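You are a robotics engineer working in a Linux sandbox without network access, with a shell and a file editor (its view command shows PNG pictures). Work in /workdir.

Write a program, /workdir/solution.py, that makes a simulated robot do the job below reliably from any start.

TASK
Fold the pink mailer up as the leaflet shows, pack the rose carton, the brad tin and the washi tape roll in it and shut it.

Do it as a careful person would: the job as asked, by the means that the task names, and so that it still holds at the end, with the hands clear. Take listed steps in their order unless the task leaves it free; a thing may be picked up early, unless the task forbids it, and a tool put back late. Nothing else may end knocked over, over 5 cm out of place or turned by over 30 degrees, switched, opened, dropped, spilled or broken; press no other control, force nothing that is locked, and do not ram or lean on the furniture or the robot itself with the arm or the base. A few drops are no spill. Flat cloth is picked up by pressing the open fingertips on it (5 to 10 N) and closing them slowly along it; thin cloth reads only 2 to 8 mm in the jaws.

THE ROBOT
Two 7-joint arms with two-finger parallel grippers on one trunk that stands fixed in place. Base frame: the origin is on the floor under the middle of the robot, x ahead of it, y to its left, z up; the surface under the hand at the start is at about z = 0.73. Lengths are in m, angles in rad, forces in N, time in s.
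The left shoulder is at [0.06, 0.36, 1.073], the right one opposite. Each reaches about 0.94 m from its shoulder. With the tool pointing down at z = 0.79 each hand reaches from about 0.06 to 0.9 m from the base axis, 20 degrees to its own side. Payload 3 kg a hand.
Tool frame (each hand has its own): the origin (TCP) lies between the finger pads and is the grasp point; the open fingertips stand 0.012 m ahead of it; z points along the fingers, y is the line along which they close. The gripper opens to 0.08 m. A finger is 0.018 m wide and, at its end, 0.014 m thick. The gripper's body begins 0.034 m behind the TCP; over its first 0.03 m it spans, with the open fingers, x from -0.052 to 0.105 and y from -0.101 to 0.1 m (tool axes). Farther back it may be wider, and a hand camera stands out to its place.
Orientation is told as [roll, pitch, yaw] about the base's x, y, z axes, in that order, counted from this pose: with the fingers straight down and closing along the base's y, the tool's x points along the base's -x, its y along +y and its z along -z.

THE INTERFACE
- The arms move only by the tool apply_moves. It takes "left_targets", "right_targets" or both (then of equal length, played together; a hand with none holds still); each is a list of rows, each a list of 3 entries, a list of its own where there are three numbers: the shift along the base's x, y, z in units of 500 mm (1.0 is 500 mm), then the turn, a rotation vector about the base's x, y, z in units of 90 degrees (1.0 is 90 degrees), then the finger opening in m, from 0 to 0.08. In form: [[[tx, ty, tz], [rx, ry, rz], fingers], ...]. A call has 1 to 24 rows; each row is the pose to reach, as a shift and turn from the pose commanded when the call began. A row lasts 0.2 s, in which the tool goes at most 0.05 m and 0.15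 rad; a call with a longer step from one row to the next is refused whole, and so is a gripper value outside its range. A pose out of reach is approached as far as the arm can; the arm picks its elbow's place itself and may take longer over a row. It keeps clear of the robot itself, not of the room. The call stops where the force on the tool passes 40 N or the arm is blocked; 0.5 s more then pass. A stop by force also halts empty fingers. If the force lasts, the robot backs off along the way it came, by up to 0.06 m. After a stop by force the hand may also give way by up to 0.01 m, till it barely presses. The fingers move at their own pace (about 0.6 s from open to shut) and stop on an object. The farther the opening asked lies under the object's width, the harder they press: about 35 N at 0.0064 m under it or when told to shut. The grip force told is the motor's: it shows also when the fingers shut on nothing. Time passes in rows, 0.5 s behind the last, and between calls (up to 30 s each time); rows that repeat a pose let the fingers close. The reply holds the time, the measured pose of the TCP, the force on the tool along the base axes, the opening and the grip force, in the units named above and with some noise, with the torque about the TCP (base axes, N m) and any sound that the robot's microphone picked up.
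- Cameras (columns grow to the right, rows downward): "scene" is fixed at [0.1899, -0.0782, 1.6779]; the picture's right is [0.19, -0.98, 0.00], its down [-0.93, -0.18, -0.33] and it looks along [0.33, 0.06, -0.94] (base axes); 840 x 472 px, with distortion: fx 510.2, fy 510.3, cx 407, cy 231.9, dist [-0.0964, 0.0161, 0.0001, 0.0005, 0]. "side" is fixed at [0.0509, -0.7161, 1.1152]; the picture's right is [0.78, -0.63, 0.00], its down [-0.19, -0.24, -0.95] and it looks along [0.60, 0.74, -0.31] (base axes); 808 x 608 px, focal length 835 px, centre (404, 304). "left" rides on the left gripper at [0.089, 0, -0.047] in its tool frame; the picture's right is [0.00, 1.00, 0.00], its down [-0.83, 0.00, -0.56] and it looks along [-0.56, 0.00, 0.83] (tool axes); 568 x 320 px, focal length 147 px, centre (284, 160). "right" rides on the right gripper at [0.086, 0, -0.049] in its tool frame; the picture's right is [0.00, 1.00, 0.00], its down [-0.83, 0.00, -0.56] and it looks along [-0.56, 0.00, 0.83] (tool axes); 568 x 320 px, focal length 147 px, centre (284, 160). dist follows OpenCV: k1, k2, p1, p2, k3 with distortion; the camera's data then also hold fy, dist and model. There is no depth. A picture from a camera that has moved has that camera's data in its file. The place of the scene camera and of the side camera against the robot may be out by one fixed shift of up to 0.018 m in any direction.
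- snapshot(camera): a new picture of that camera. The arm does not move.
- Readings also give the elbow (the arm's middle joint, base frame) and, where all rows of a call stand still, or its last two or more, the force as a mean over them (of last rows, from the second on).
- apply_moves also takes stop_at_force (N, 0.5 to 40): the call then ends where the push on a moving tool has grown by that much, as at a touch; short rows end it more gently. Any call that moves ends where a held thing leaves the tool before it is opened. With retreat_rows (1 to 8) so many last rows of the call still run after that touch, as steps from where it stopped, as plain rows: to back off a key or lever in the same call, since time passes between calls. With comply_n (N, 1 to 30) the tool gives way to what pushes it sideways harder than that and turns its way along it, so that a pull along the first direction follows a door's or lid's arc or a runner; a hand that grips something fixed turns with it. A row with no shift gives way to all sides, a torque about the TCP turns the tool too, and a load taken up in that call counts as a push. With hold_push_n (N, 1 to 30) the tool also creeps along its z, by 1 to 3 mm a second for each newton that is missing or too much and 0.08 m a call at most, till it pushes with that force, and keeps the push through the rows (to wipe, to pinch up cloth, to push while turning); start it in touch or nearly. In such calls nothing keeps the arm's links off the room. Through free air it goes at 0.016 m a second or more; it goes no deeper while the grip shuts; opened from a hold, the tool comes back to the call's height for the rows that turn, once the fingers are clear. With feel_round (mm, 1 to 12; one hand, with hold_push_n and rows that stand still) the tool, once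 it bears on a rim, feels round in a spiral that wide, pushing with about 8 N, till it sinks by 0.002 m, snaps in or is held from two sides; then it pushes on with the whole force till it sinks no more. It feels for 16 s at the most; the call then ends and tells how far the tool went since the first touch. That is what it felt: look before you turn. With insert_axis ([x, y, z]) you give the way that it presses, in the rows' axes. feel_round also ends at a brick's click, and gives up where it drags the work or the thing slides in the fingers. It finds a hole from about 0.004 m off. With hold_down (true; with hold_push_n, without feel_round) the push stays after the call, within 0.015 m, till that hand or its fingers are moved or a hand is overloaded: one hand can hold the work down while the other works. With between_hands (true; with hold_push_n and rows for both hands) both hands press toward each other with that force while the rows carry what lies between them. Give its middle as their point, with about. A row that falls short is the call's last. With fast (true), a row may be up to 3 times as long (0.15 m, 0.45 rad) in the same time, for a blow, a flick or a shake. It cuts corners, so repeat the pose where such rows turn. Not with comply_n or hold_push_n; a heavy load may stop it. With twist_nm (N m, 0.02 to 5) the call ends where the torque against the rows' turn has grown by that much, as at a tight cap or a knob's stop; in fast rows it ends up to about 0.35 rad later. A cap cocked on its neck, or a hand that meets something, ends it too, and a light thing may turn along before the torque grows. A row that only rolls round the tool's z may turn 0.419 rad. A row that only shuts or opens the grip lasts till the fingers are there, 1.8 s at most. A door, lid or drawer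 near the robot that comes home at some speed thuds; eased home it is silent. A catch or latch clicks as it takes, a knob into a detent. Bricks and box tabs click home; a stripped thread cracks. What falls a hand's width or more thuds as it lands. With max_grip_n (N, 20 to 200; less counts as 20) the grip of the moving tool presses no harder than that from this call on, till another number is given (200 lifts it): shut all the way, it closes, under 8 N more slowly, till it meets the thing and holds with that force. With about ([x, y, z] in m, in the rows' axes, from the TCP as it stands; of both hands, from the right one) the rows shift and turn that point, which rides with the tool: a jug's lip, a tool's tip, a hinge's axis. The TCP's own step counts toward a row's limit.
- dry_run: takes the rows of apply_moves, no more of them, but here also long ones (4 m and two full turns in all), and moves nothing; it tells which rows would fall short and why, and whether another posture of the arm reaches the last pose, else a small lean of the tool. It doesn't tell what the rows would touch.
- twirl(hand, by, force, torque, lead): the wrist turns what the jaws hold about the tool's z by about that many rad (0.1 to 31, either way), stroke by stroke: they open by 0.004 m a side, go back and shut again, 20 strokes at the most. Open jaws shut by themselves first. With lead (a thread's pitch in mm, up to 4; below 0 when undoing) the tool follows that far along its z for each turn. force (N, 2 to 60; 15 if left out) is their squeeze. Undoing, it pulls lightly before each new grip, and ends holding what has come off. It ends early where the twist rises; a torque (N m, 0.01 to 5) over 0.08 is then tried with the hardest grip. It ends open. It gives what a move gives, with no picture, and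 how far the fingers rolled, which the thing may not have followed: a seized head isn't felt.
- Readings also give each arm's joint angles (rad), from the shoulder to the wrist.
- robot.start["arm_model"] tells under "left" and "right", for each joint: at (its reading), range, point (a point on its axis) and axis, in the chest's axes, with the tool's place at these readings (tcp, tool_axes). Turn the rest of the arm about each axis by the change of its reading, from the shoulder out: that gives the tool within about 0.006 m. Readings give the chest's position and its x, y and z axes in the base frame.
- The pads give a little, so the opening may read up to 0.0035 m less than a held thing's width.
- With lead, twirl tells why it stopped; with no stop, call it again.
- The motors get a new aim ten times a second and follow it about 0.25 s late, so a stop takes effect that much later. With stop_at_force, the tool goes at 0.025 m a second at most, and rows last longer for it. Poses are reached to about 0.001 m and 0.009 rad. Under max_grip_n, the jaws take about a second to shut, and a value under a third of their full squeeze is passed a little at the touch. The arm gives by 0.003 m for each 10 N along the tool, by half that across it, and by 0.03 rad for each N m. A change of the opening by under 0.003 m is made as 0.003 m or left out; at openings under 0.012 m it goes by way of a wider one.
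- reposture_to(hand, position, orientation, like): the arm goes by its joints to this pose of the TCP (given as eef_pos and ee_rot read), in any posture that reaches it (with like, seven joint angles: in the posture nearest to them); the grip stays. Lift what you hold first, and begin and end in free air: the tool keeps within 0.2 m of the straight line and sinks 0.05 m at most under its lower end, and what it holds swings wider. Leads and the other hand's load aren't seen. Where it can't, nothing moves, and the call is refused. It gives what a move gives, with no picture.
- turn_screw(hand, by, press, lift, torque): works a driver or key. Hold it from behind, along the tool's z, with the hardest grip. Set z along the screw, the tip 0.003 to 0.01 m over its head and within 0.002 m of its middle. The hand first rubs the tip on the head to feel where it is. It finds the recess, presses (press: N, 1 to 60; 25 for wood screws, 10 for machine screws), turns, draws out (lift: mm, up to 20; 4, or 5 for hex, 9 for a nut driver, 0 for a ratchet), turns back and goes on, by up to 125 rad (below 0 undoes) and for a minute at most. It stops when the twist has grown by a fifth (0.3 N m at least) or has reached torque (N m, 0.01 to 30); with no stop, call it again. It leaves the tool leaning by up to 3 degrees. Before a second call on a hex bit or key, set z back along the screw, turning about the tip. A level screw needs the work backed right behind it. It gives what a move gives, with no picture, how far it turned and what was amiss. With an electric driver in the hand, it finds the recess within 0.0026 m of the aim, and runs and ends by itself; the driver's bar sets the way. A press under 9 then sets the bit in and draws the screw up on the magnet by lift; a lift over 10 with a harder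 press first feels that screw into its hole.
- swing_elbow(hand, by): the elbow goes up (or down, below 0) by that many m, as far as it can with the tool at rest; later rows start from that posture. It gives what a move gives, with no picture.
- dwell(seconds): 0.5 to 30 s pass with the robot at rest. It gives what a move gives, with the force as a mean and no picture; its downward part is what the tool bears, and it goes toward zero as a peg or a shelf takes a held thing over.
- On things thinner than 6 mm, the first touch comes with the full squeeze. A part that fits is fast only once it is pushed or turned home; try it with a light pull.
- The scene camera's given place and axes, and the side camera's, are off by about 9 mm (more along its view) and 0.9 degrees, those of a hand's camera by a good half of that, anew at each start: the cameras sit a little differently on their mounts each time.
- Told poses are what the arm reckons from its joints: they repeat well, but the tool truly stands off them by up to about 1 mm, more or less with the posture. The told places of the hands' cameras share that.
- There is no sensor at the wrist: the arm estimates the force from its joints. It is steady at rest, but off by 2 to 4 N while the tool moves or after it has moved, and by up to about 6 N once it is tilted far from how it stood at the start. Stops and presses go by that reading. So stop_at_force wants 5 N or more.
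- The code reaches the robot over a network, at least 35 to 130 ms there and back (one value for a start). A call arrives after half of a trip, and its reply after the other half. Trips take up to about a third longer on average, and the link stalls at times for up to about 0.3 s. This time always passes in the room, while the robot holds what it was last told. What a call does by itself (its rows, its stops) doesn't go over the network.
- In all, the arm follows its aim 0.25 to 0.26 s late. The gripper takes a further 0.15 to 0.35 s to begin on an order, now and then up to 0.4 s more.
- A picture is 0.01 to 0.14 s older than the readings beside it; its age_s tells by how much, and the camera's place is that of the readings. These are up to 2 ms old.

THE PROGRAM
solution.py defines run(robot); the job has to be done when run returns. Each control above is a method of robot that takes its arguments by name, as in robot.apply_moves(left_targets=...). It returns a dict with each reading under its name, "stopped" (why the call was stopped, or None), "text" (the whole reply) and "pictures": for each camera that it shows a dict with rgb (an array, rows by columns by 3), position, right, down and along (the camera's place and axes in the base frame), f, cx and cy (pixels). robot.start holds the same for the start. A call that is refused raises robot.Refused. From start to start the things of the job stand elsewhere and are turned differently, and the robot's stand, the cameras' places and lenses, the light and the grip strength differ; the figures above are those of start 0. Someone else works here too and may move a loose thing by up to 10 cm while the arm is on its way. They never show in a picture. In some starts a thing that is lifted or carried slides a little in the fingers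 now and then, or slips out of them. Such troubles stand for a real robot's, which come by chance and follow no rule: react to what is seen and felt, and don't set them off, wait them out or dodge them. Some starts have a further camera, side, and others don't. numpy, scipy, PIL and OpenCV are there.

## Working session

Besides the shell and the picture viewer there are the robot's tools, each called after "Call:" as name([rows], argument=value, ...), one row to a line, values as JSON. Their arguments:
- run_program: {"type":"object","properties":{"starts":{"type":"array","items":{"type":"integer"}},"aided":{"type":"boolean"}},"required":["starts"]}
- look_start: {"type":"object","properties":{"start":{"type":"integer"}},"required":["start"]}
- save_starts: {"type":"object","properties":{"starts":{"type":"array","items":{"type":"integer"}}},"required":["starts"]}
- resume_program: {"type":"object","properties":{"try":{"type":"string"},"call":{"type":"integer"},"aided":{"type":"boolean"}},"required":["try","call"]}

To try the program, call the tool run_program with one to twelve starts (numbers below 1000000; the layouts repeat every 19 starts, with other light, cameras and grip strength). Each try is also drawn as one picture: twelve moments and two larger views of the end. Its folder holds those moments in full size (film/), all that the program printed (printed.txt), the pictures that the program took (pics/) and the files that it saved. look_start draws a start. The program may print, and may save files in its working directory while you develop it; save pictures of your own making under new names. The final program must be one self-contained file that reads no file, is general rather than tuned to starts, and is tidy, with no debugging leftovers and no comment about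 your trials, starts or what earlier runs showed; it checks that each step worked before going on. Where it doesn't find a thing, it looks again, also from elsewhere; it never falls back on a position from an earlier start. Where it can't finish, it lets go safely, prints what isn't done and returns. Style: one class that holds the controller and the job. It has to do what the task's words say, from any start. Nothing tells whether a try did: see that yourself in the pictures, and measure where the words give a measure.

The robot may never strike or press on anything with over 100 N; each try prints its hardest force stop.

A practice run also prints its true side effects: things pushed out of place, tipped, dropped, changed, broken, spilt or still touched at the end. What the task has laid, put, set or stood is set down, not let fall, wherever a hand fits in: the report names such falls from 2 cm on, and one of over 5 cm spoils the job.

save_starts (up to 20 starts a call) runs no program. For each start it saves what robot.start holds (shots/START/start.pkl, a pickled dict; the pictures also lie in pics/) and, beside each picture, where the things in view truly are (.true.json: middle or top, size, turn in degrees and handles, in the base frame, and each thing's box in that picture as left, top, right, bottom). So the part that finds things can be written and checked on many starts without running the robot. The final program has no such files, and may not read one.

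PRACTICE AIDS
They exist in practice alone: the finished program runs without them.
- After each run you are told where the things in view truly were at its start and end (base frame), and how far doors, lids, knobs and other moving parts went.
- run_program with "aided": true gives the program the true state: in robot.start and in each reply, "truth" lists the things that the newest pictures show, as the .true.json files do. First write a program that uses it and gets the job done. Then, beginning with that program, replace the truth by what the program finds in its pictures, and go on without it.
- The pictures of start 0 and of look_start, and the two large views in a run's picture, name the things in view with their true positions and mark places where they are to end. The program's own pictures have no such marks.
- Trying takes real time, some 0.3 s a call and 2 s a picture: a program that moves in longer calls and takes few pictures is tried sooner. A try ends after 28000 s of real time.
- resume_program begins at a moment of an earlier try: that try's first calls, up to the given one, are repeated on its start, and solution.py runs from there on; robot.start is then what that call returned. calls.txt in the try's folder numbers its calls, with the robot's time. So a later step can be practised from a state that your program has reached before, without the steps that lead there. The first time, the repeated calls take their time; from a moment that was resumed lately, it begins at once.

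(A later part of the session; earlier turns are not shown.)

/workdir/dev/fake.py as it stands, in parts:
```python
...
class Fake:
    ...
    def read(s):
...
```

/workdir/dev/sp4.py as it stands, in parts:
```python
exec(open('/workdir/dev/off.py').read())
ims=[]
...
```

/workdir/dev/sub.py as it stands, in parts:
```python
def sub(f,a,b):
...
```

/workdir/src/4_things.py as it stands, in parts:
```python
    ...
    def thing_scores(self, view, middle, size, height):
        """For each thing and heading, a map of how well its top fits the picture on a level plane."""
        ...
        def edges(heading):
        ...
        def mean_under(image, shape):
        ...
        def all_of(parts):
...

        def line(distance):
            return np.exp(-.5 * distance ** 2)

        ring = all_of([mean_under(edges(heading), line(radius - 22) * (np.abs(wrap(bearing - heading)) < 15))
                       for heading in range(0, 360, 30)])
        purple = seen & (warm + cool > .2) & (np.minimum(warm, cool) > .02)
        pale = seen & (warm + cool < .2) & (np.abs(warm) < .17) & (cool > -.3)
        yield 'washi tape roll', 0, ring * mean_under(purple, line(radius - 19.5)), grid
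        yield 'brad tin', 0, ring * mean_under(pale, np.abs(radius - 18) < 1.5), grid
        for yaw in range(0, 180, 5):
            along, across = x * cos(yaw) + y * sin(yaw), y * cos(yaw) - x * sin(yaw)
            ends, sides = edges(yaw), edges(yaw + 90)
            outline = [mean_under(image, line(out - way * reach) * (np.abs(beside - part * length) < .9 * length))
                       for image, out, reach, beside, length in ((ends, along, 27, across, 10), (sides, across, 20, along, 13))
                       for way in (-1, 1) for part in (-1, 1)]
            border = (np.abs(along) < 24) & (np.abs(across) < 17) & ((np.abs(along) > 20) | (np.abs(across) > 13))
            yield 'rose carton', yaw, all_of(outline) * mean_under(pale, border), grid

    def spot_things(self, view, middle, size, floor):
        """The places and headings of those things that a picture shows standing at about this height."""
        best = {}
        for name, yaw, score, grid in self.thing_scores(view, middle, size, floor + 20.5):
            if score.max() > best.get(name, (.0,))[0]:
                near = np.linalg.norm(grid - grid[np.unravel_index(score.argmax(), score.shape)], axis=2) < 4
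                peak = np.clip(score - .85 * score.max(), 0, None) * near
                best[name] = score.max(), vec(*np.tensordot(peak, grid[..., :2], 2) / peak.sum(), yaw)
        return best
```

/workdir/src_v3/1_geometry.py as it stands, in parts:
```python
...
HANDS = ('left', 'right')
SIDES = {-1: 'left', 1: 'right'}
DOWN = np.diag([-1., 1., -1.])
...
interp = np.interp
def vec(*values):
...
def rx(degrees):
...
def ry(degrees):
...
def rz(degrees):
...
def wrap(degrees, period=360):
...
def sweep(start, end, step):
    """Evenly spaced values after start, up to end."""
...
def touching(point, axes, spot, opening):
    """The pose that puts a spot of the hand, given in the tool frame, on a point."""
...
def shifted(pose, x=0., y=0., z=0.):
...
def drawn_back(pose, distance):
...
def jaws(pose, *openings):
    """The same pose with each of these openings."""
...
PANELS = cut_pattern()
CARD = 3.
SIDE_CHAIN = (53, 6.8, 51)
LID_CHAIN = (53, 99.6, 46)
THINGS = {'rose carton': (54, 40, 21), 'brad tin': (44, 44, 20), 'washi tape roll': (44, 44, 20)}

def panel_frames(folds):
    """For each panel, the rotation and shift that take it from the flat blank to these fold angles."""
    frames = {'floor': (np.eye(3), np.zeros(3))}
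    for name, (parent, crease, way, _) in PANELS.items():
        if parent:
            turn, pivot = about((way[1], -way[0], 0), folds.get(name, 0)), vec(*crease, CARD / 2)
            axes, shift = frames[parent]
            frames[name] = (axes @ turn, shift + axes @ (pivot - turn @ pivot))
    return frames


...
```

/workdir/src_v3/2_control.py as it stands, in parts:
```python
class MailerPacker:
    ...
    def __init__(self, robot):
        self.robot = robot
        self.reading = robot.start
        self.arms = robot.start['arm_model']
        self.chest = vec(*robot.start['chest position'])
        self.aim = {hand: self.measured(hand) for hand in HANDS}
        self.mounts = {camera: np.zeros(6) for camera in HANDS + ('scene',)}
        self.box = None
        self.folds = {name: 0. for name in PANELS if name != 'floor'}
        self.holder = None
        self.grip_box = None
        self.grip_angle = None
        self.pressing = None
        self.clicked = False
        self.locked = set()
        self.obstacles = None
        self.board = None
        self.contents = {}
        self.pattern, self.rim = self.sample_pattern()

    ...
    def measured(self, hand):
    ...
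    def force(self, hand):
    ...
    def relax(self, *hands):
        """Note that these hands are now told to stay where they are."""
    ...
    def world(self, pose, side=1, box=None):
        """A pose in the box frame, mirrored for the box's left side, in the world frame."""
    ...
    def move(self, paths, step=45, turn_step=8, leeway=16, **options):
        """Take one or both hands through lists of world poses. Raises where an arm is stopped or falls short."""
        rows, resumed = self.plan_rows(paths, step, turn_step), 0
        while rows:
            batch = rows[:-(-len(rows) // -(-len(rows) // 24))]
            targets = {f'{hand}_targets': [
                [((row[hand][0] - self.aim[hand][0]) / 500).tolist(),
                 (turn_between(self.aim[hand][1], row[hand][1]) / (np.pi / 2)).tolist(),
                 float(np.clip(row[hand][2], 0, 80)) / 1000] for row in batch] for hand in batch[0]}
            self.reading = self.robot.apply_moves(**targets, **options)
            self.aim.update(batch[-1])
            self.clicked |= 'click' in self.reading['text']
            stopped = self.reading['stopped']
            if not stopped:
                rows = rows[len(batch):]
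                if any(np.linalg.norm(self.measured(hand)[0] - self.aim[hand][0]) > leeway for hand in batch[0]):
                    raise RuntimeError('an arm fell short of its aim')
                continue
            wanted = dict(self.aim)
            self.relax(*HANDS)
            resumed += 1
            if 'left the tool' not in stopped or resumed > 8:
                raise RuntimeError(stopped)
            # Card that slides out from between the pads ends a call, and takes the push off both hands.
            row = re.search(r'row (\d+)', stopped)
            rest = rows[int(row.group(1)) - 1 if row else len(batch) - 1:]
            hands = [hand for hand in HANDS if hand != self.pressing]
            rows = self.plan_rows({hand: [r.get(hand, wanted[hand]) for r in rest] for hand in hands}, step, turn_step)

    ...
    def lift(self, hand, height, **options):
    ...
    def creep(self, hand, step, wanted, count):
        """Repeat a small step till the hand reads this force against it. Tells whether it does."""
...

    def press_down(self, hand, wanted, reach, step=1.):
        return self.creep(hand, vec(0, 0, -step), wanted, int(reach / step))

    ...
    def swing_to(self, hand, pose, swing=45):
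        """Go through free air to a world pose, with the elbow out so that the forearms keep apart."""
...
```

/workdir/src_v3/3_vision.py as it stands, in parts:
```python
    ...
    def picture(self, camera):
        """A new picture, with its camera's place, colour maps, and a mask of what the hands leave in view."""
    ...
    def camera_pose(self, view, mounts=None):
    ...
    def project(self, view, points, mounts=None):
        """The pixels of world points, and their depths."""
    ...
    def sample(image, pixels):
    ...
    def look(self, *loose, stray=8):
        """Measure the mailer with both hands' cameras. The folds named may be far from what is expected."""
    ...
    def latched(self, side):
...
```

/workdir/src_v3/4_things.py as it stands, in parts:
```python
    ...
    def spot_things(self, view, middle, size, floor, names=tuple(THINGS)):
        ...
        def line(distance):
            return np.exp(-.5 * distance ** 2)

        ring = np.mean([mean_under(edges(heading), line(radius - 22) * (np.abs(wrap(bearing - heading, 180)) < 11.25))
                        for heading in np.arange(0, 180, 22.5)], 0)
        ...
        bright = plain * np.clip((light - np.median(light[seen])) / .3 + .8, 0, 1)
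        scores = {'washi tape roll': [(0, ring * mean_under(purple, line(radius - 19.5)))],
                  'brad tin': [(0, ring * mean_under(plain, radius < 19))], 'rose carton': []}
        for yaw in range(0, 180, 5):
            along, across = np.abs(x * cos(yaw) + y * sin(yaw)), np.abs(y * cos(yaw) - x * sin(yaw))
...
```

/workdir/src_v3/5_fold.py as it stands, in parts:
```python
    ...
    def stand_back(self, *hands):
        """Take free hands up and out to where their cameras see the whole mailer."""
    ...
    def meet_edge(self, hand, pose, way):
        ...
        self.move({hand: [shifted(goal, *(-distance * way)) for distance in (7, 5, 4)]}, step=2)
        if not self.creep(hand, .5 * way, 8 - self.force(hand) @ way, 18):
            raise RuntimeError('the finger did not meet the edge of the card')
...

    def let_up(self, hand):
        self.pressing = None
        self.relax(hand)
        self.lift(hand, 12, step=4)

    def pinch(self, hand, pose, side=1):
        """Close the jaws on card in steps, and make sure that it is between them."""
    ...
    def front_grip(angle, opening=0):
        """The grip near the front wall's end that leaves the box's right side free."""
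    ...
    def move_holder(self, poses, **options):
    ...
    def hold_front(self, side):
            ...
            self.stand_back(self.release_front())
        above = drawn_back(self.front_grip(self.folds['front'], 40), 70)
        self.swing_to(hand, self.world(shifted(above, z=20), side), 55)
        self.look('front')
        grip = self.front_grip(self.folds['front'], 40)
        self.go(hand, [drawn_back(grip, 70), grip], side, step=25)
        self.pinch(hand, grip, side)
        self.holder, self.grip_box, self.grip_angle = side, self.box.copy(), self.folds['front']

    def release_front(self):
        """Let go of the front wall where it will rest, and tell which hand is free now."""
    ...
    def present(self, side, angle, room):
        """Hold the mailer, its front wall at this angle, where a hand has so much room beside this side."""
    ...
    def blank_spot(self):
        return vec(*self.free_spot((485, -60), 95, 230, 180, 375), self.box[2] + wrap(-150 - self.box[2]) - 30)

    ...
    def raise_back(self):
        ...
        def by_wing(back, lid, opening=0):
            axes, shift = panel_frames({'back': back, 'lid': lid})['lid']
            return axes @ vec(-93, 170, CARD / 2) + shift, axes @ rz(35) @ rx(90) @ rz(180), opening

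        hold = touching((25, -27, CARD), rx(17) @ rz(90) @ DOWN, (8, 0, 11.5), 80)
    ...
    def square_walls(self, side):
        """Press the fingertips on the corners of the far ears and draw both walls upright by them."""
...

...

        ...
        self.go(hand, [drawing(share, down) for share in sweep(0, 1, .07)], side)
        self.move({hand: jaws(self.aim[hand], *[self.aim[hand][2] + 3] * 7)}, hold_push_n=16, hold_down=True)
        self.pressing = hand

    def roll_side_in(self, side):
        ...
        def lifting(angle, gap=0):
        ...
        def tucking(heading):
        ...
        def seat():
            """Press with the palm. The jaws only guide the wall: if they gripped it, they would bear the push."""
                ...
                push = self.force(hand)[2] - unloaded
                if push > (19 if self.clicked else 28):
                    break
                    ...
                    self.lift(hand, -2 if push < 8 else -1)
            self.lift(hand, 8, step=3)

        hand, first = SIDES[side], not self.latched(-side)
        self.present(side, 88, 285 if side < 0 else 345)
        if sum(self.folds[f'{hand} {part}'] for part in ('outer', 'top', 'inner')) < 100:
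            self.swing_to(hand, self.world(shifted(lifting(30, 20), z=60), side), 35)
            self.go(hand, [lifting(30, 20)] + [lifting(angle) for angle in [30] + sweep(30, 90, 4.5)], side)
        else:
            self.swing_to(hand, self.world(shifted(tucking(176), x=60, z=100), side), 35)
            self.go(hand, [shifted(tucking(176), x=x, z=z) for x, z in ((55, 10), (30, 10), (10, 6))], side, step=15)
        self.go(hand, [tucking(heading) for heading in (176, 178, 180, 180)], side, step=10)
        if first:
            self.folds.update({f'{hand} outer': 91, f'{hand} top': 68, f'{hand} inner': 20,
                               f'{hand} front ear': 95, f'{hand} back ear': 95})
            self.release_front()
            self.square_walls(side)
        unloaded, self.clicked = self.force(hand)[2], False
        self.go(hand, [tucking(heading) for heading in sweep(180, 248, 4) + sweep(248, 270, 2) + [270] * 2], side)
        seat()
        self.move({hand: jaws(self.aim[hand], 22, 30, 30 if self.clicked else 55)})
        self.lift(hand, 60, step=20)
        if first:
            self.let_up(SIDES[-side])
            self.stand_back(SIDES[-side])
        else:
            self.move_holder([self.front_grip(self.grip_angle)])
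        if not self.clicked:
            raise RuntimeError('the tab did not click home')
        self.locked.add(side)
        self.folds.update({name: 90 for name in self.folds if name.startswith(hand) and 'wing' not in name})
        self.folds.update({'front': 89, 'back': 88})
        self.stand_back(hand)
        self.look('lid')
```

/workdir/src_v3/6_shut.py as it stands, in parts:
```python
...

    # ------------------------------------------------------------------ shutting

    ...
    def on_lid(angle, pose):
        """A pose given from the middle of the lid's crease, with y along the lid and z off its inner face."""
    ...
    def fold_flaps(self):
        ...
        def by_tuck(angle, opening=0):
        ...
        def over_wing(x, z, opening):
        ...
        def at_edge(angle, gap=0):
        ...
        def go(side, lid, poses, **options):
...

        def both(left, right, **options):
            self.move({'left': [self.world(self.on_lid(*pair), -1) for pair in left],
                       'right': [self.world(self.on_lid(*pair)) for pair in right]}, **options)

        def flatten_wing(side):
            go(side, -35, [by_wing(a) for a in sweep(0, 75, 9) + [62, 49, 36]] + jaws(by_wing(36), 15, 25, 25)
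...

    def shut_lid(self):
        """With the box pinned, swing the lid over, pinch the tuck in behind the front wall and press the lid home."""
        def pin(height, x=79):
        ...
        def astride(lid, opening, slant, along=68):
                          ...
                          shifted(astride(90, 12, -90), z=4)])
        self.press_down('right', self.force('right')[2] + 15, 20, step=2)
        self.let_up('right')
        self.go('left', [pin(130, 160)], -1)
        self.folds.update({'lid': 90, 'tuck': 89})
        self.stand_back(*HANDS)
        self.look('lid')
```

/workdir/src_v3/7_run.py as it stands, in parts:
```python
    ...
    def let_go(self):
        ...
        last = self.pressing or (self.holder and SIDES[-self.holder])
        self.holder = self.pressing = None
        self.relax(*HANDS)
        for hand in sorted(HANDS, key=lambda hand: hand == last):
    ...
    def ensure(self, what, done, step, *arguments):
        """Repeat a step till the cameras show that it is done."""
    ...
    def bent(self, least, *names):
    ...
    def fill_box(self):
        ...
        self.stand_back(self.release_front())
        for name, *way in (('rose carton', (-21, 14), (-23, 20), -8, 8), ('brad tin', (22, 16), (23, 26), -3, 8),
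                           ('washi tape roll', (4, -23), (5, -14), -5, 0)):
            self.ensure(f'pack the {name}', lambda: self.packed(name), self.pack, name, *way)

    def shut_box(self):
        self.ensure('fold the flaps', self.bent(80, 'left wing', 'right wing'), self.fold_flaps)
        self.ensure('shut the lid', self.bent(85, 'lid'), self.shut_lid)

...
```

```bash
cd /workdir; python3 - <<'E'
import sys; sys.path.insert(0,'dev')
from sub import sub
# ---- control
sub(2,"""            if 'left the tool' not in stopped or resumed > 8:""","""            if 'left the tool' not in stopped or self.laden or resumed > 8:""")
sub(2,"""    def press_down(self, hand, wanted, reach, step=1.):""","""    def lower(self, hand, pose):
        \"\"\"Go down gently to a world pose, and tell how far above it something stopped the hand.\"\"\"
        with suppress(RuntimeError):
            self.move({hand: [pose]}, step=5, stop_at_force=8)
        return self.aim[hand][0][2] - pose[0][2]

    def press_down(self, hand, wanted, reach, step=1.):""")
sub(1,"""        self.locked = set()
""","""        self.curled = set()
        self.locked = set()
        self.laden = False
""")
sub(1,"        self.contents = {}\n","        self.things = {}\n")
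# ---- things
sub(4,"""    def spot_things(self, view, middle, size, floor):
        \"\"\"The places and headings of those things that a picture shows standing at about this height.\"\"\"
        best = {}
        for name, yaw, score, grid in self.thing_scores(view, middle, size, floor + 20.5):
            if score.max() > best.get(name, (.0,))[0]:
                near = np.linalg.norm(grid - grid[np.unravel_index(score.argmax(), score.shape)], axis=2) < 4
                peak = np.clip(score - .85 * score.max(), 0, None) * near
                best[name] = score.max(), vec(*np.tensordot(peak, grid[..., :2], 2) / peak.sum(), yaw)
        return best
""","""    def spot_things(self, middle, size):
        \"\"\"Note the things that the left camera sees round a place: x, y, heading and what height they stand on.\"\"\"
        view, free = self.picture('left'), 1
        scores, grid = self.thing_scores(view, middle, size, 23.5)
        for name, least in (('washi tape roll', .5), ('rose carton', .5), ('brad tin', .42)):
            yaw, score = max(((yaw, score * free) for yaw, score in scores[name]), key=lambda pair: pair[1].max())
            if score.max() < least:
                continue
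            distance = np.linalg.norm(grid - grid[np.unravel_index(score.argmax(), score.shape)], axis=2)
            peak = np.clip(score - .85 * score.max(), 0, None) * (distance < 4)
            top, eye = np.tensordot(peak, grid, 2) / peak.sum(), self.camera_pose(view)[0]
            around = self.project(view, grid[None, (distance > 30) & (distance < 38)])[0]
            floor = CARD if self.inside(top) else BOARD if np.mean(self.sample(view['warm'], around) < -.12) > .3 else 0
            top = eye + (top - eye) * (floor + 20.5 - eye[2]) / (top[2] - eye[2])
            self.things[name], free = vec(*top[:2], yaw, floor), free * (distance > 34)
""")
sub(4,"""        yield 'washi tape roll', 0, ring * mean_under(purple, line(radius - 19.5)), grid
        yield 'brad tin', 0, ring * mean_under(pale, np.abs(radius - 18) < 1.5), grid
""","""        scores = {'washi tape roll': [(0, ring * mean_under(purple, line(radius - 19.5)))],
                  'brad tin': [(0, ring * mean_under(pale, np.abs(radius - 18) < 1.5))], 'rose carton': []}
""")
sub(4,"""            ends, sides = edges(yaw), edges(yaw + 90)
            outline = [mean_under(image, line(out - way * reach) * (np.abs(beside - part * length) < .9 * length))
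                       for image, out, reach, beside, length in ((ends, along, 27, across, 10), (sides, across, 20, along, 13))
                       for way in (-1, 1) for part in (-1, 1)]
""","""            pairs = (edges(yaw), along, 27, across, 10), (edges(yaw + 90), across, 20, along, 13)
            outline = [mean_under(image, line(out - way * reach) * (np.abs(beside - part * length) < .9 * length))
                       for image, out, reach, beside, length in pairs for way in (-1, 1) for part in (-1, 1)]
""")
sub(4,"""            yield 'rose carton', yaw, all_of(outline) * mean_under(pale, border), grid
""","""            scores['rose carton'].append((yaw, all_of(outline) * mean_under(pale, border)))
        return scores, grid
""")
sub(1,"CARD = 3.\n","CARD, BOARD = 3., 6.\n")
# ---- fold
sub(5,"""        if not self.creep(hand, .5 * way, 8 - self.force(hand) @ way, 18):""","""        if not self.creep(hand, .5 * way, 7 - self.force(hand) @ way, 24):""")
sub(5,"""        self.pressing = None
        self.relax(hand)
        self.lift(hand, 12, step=4)""","""        if self.pressing == hand:
            self.pressing = None
            self.relax(hand)
        self.lift(hand, 18, step=4)""")
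sub(5,"""        above = drawn_back(self.front_grip(self.folds['front'], 40), 70)
        self.swing_to(hand, self.world(shifted(above, z=20), side), 55)
        self.look('front')
        grip = self.front_grip(self.folds['front'], 40)
        self.go(hand, [drawn_back(grip, 70), grip], side, step=25)
""","""        # Coming down as for a wall that leans out keeps the hand's camera off the raised side wall.
        self.swing_to(hand, self.world(shifted(drawn_back(self.front_grip(77, 40), 70), z=20), side), 55)
        self.look('front')
        beside, grip = (self.front_grip(angle, 40) for angle in (min(self.folds['front'], 78), self.folds['front']))
        self.go(hand, [drawn_back(beside, 70), beside, grip], side, step=25)
""")
sub(5,"95, 230, 180, 375)","95, 230, 190, 375)")
sub(5,"""            return axes @ vec(-93, 170, CARD / 2) + shift, axes @ rz(35) @ rx(90) @ rz(180), opening
""","""            taut = interp(back, (45, 65, 100, 125), (0, 3.5, 3.5, 0)) * (lid > -35)
            return axes @ vec(-93, 170 + taut, CARD / 2) + shift, axes @ rz(35) @ rx(90) @ rz(180), opening
""")
sub(5,"""        self.move({hand: jaws(self.aim[hand], *[self.aim[hand][2] + 3] * 7)}, hold_push_n=16, hold_down=True)
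        self.pressing = hand
""","""        eased = self.measured(hand)[2] + 6.5
        self.move({hand: jaws(self.aim[hand], eased - 3, *[eased] * 7)}, hold_push_n=15, hold_down=True)
        self.pressing = hand

    def spread_walls(self, side):
        \"\"\"Open two fingers inside the box, in case a wall leans in so far that it props up the rolled side.\"\"\"
        inside = touching((-60, 0, 44), ry(-20) @ DOWN, (0, 0, 12), 56)
        self.let_up(SIDES[-side])
        self.go(SIDES[-side], [shifted(inside, z=26), inside] + jaws(inside, 66, 71, 75, 75, 75), side, step=10)
""")
sub(5,"if push > (19 if self.clicked else 28):","if push > (14 if self.clicked else 19):")
sub(5,"            self.lift(hand, 8, step=3)\n","            self.lift(hand, 4, step=3)\n")
a=open('src/5_fold.py').read(); i=a.index("        hand, first = SIDES[side], not self.latched(-side)"); j=a.index("        if not self.clicked:\n            raise RuntimeError('the tab did not click home')")
a=a[:i]+"""        hand, first = SIDES[side], not self.latched(-side)
        self.present(side, 88, 285 if side < 0 else 345)
        if side not in self.curled:
            self.swing_to(hand, self.world(shifted(lifting(30, 20), z=60), side), 35)
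            self.go(hand, [lifting(30, 20)] + [lifting(angle) for angle in [30] + sweep(30, 90, 4.5)], side)
            self.go(hand, [tucking(heading) for heading in (176, 178, 180, 180)], side, step=10)
            self.folds.update({f'{hand} outer': 91, f'{hand} top': 70, f'{hand} inner': 18})
        if first:
            self.release_front()
            self.square_walls(side)
        if side in self.curled:
            self.swing_to(hand, self.world(shifted(tucking(176), x=60, z=100), side), 35)
            self.go(hand, [shifted(tucking(176), x=x, z=z) for x, z in ((55, 10), (30, 10), (10, 6))], side, step=15)
        unloaded, self.clicked = self.force(hand)[2], False
        self.go(hand, [tucking(heading) for heading in sweep(180, 248, 4) + sweep(248, 270, 2) + [270] * 2], side)
        self.curled.add(side)
        self.folds.update({f'{hand} top': 54, f'{hand} inner': 62})
        seat()
        if first and not self.clicked:
            self.spread_walls(side)
            seat()
        self.lift(hand, 6, step=3)
        self.move({hand: jaws(self.aim[hand], 22, 30, 30 if self.clicked else 55)})
        self.lift(hand, 60, step=20)
        if first:
            self.let_up(SIDES[-side])
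            self.stand_back(SIDES[-side])
        else:
            self.move_holder([self.front_grip(self.grip_angle)])
"""+a[j:]
open('src/5_fold.py','w').write(a)
E
cat > /tmp/pack.py <<'E'
    # ------------------------------------------------------------------ packing

    def in_box(self, place):
        return (rz(-self.box[2]) @ (vec(*place[:2], 0) - vec(*self.box[:2], 0)))[:2]

    def inside(self, place):
        return bool(np.all(np.abs(self.in_box(place)) < (66, 42)))

    def overlook(self, place, height, size):
        """Look for the things from nearly straight above a place."""
        eye = place[0], place[1] + .3 * height, height
        self.swing_to('left', touching(eye, rz(-90) @ DOWN, (89, 0, -47), 80), 35)
        self.spot_things(place, size)

    def find_thing(self, name):
        """Look for a thing on the board, in the mailer and all round it, unless it has been seen lately."""
        offsets = (0, 0), (0, 190), (130, 300), (-90, 300), (0, 430), (-110, 60), (0, -120)
        for place in ([] if self.board is None else [self.board]) + [self.box[:2] + offset for offset in offsets]:
            if name not in self.things:
                self.overlook(place, 300, 400)
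        if name not in self.things:
            raise RuntimeError(f'the {name} was not found')

    def grasp_frame(self, name):
        """A frame at a thing, with its X along the line on which the fingers have room to come down and close."""
        def room(turn):
            fingers = [place[:2] + (rz(self.box[2] + turn) @ vec(way, 0, 0))[:2] for way in (-38, 38)]
            others = [other[:2] for key, other in self.things.items() if key != name]
            return min(5, *[np.linalg.norm(finger - other) - 38 for finger in fingers for other in others],
                       *[(np.abs(self.in_box(finger)) - (97, 67)).max() for finger in fingers])

        place = self.things[name]
        if name == 'rose carton':
            return vec(*place[:2], self.box[2] + wrap(place[2] + 90 - self.box[2], 180))
        return vec(*place[:2], self.box[2] + (0 if self.inside(place) else max((0, 45, -45, 80, -80), key=room)))

    def holding(self, name, place, floor, opening=0):
        """The pose in which the hand holds a thing that stands at this place and height."""
        offset, tilt = STOWING[name]['grip']
        return touching((place[0], place[1] + offset, floor + 11.5), rx(tilt) @ rz(90) @ DOWN, (0, 0, 12), opening)

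    def pick_up(self, name):
        """Take a thing lightly by its upper half, and tell the pose in which it was taken."""
        def above(height, room=18):
            pose = self.holding(name, (0, 0), self.things[name][3] + height, THINGS[name][1] + room)
            return self.world(pose, box=self.grasp_frame(name))

        within = self.inside(self.things[name])
        self.swing_to('left', above(90), 25)
        for _ in range(0 if within else 4):
            hover, expected = above(55), self.things.pop(name)
            self.move({'left': [hover]})
            self.spot_things(expected, 280)
            if name not in self.things:
                raise RuntimeError(f'the {name} is no longer where it was')
            if np.linalg.norm(above(55)[0] - hover[0]) < 15:
                break
        near, grasp = (above(height, 8 if within else 18) for height in (50 if within else 16, 0))
        del self.things[name]
        self.move({'left': [near]}, step=25)
        if self.lower('left', grasp) > 3:
            raise RuntimeError(f'the fingers did not get down beside the {name}')
        self.move({'left': jaws(grasp, 0, 0)}, max_grip_n=20)
        if abs(self.measured('left')[2] - THINGS[name][1]) > 6:
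            raise RuntimeError(f'the jaws did not close on the {name}')
        return jaws(grasp, 0)[0]

    def set_down(self, name, grasp):
        """Carry the thing low to the box, lift it over the wall into the free part, and slide it to its place."""
        over, goal = STOWING[name]['over'], STOWING[name]['goal']
        if self.in_box(grasp[0])[0] < -160:
            self.move({'left': [shifted(grasp, z=28), self.world(self.holding(name, (-150, over[1]), 34))]}, step=25)
        self.lift('left', 100 - self.aim['left'][0][2], step=25)
        self.go('left', [self.holding(name, over, 78)], step=25)
        self.look()
        self.go('left', [self.holding(name, over, floor) for floor in (78, 32)], step=20)
        high = self.lower('left', self.world(self.holding(name, over, 5)))
        if high > 9 or self.measured('left')[2] < 30:
            raise RuntimeError(f'the {name} did not get down into the box')
        self.go('left', [self.holding(name, place, high + floor) for place, floor in ((over, 5.5), (goal, 5), (goal, 3.7))],
                step=4)

    def pack(self, name):
        """Put a thing into the box, and see that it is there."""
        def release(room):
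            self.laden = False
            loose = jaws(self.aim['left'], THINGS[name][1] + room)[0]
            self.move({'left': [loose] * 3 + [shifted(loose, z=85)]}, step=20)

        self.find_thing(name)
        if self.packed(name):
            return
        grasp = self.pick_up(name)
        self.laden = True
        try:
            self.set_down(name, grasp)
        except RuntimeError:
            if self.measured('left')[2] > 30:
                self.lift('left', 100 - self.aim['left'][0][2], step=25)
                self.move({'left': [shifted(grasp, z=100 - grasp[0][2]), shifted(grasp, z=12)]}, step=25)
                self.lower('left', grasp)
                release(8)
            raise
        release(4)
        if name == 'rose carton':
            self.go('left', [self.holding(name, (22, 26), floor) for floor in (50, 3.5)], step=20)
            self.go('left', [self.holding(name, (-4.5, 26), 3.5)], step=5)
            self.go('left', [self.holding(name, (6, 26), floor) for floor in (3.5, 90)], step=30)
        self.move({'left': [self.aim['left']]}, max_grip_n=200)
        self.overlook(self.box, 230, 200)

    def packed(self, name):
        """Whether a thing was seen in the box, at its place or where no grip could bring it nearer."""
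        if name not in self.things or not self.inside(self.things[name]):
            return False
        place = self.in_box(self.things[name])
        return abs(place[0]) > 26 or name != 'rose carton' and np.linalg.norm(place - STOWING[name]['goal']) < 9

E
python3 - <<'E'
import sys; sys.path.insert(0,'/workdir/dev')
from sub import sub
a=open('/workdir/src/6_shut.py').read(); i=a.index("    # ------------------------------------------------------------------ shutting")
a=open('/tmp/pack.py').read()+a[i:]
i=a.index("        def flatten_wing(side):"); j=a.index("    def shut_lid(self):")
a=a[:i]+'''        def take_wing(side, lid):
            grip = self.on_lid(lid, by_wing(wings[side], 50))
            self.swing_to(SIDES[side], self.world(drawn_back(grip, 70), side))
            self.go(SIDES[side], [grip], side, step=20)
            self.pinch(SIDES[side], grip, side)

        def crease_tuck(side):
            go(-side, -15, [by_wing(wings[-side])])
            self.swing_to(SIDES[side], self.world(self.on_lid(-15, drawn_back(by_tuck(0, 40), 60)), side))
            go(side, -15, [by_tuck(0, 40)], step=20)
            self.pinch(SIDES[side], self.on_lid(-15, by_tuck(0, 40)), side)
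            bends = [(interp(a, (0, 84), (-15, -40)), a) for a in sweep(0, 84, 8) + [70, 56, 42]]
            together({-side: [(lid, by_wing(wings[-side])) for lid, _ in bends],
                      side: [(lid, by_tuck(a)) for lid, a in bends]})
            self.folds['tuck'], clear = 38, drawn_back(by_tuck(42, 25), 40)
            go(side, bends[-1][0], jaws(by_tuck(42), 15, 25, 25) + [clear, shifted(clear, x=100)], step=25)

        def flatten_wing(side):
            name, first = f'{SIDES[side]} wing', 35 if wings[side] < 75 else 88
            if wings[side] < 75:
                go(side, -35, [by_wing(a) for a in sweep(wings[side], 75, 9) + [62, 49, 36]] + jaws(by_wing(36), 15, 25, 25)
                   + [drawn_back(by_wing(36, 25), 36), at_edge(35, 22)], step=20)
                self.folds[name] = 35
            else:
                self.swing_to(SIDES[side], self.world(self.on_lid(-35, at_edge(first, 70)), side))
                go(side, -35, [at_edge(first, 22)], step=20)
            go(side, -35, [at_edge(first, 3)] + [at_edge(a) for a in [first] + sweep(first, 94, 7)], step=8)
            squeeze = (62, 30, 40), (54, 26, 32), (46, 20, 24), (42, 14, 17), (42, 8, 10)
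            go(side, -35, [over_wing(*place) for place in squeeze] + jaws(over_wing(42, 6.5, 8), 0, 0, 0), step=5)
            if self.measured(SIDES[side])[2] < 4.3 or self.measured(SIDES[-side])[2] < 1.5:
                raise RuntimeError(f'the {name} is not squeezed against the lid')
            self.folds[name] = 97

        wings = {side: self.folds[f'{hand} wing'] * (self.folds[f'{hand} wing'] > 12) for side, hand in SIDES.items()}
        keeper = -1 if wings[-1] < 75 else 1
        take_wing(keeper, max(self.folds['lid'], -40))
        if self.folds['tuck'] < 20:
            crease_tuck(-keeper)
        go(keeper, -35, [by_wing(wings[keeper])])
        if wings[-keeper] < 75:
            take_wing(-keeper, -35)
        flatten_wing(-keeper)
        flatten_wing(keeper)
        away = [(-35, over_wing(42, opening - 3, opening)) for opening in (20, 30, 42, 56)]
        away += [(-35, over_wing(100, 53, 56)), (-35, over_wing(160, 53, 56))]
        together(dict.fromkeys(SIDES, away), step=14)
        self.folds['lid'] = -35
        self.stand_back(*HANDS)
        self.look('lid', 'tuck', 'left wing', 'right wing')

'''+a[j:]
open('/workdir/src/6_shut.py','w').write(a)
sub(6,"""        def both(left, right, **options):
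            self.move({'left': [self.world(self.on_lid(*pair), -1) for pair in left],
                       'right': [self.world(self.on_lid(*pair)) for pair in right]}, **options)
""","""        def together(paths, **options):
            self.move({SIDES[side]: [self.world(self.on_lid(*pair), side) for pair in path]
                       for side, path in paths.items()}, **options)
""")
sub(6,"""        self.press_down('right', self.force('right')[2] + 15, 20, step=2)
        self.let_up('right')
        self.go('left', [pin(130, 160)], -1)
        self.folds.update({'lid': 90, 'tuck': 89})
        self.stand_back(*HANDS)
        self.look('lid')
""","""        self.press_down('right', self.force('right')[2] + 14, 20, step=2)
        self.lid_home = self.measured('right')[0][2] - self.world(astride(90, 12, -90))[0][2] < 2.5
        self.let_up('right')
        self.go('left', [pin(130, 160)], -1)
        self.folds.update({'lid': 90, 'tuck': 89})
        self.stand_back(*HANDS)
        self.look('lid')
""")
sub(1,"        self.laden = False\n","        self.laden = False\n        self.lid_home = False\n")
sub(1,"""

def panel_frames""","""STOWING = {
    'rose carton': {'over': (-21, 14), 'goal': (-23, 20), 'grip': (-8, 8)},
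    'brad tin': {'over': (22, 16), 'goal': (23, 26), 'grip': (-3, 8)},
    'washi tape roll': {'over': (4, -23), 'goal': (5, -14), 'grip': (-5, 0)},
}


def panel_frames""")
sub(7,"""        for name, *way in (('rose carton', (-21, 14), (-23, 20), -8, 8), ('brad tin', (22, 16), (23, 26), -3, 8),
                           ('washi tape roll', (4, -23), (5, -14), -5, 0)):
            self.ensure(f'pack the {name}', lambda: self.packed(name), self.pack, name, *way)
""","""        for name in THINGS:
            self.ensure(f'pack the {name}', lambda: self.packed(name), self.pack, name)
""")
sub(7,"self.ensure('shut the lid', self.bent(85, 'lid'), self.shut_lid)","self.ensure('shut the lid', lambda: self.lid_home and self.folds['lid'] > 76, self.shut_lid)")
sub(7,"        self.holder = self.pressing = None\n","        self.holder, self.pressing, self.laden = None, None, False\n")
E
sed -n '/^THINGS/,/^def panel_frames/p' src/1_geometry.py
```

```text
THINGS = {'rose carton': (54, 40, 21), 'brad tin': (44, 44, 20), 'washi tape roll': (44, 44, 20)}


def panel_frames(folds):Traceback (most recent call last):
  File "<stdin>", line 12, in <module>
  File "/workdir/dev/sub.py", line 4, in sub
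    s=open(f).read(); assert s.count(a)==1,(f,s.count(a),a); open(f,'w').write(s.replace(a,b))
                             ^^^^^^^^^^^^^
AssertionError: ('/workdir/src/1_geometry.py', 0, '        self.locked = set()\n')
Traceback (most recent call last):
  File "<stdin>", line 79, in <module>
  File "/workdir/dev/sub.py", line 4, in sub
    s=open(f).read(); assert s.count(a)==1,(f,s.count(a),a); open(f,'w').write(s.replace(a,b))
                             ^^^^^^^^^^^^^
AssertionError: ('/workdir/src/1_geometry.py', 0, '        self.laden = False\n')
```

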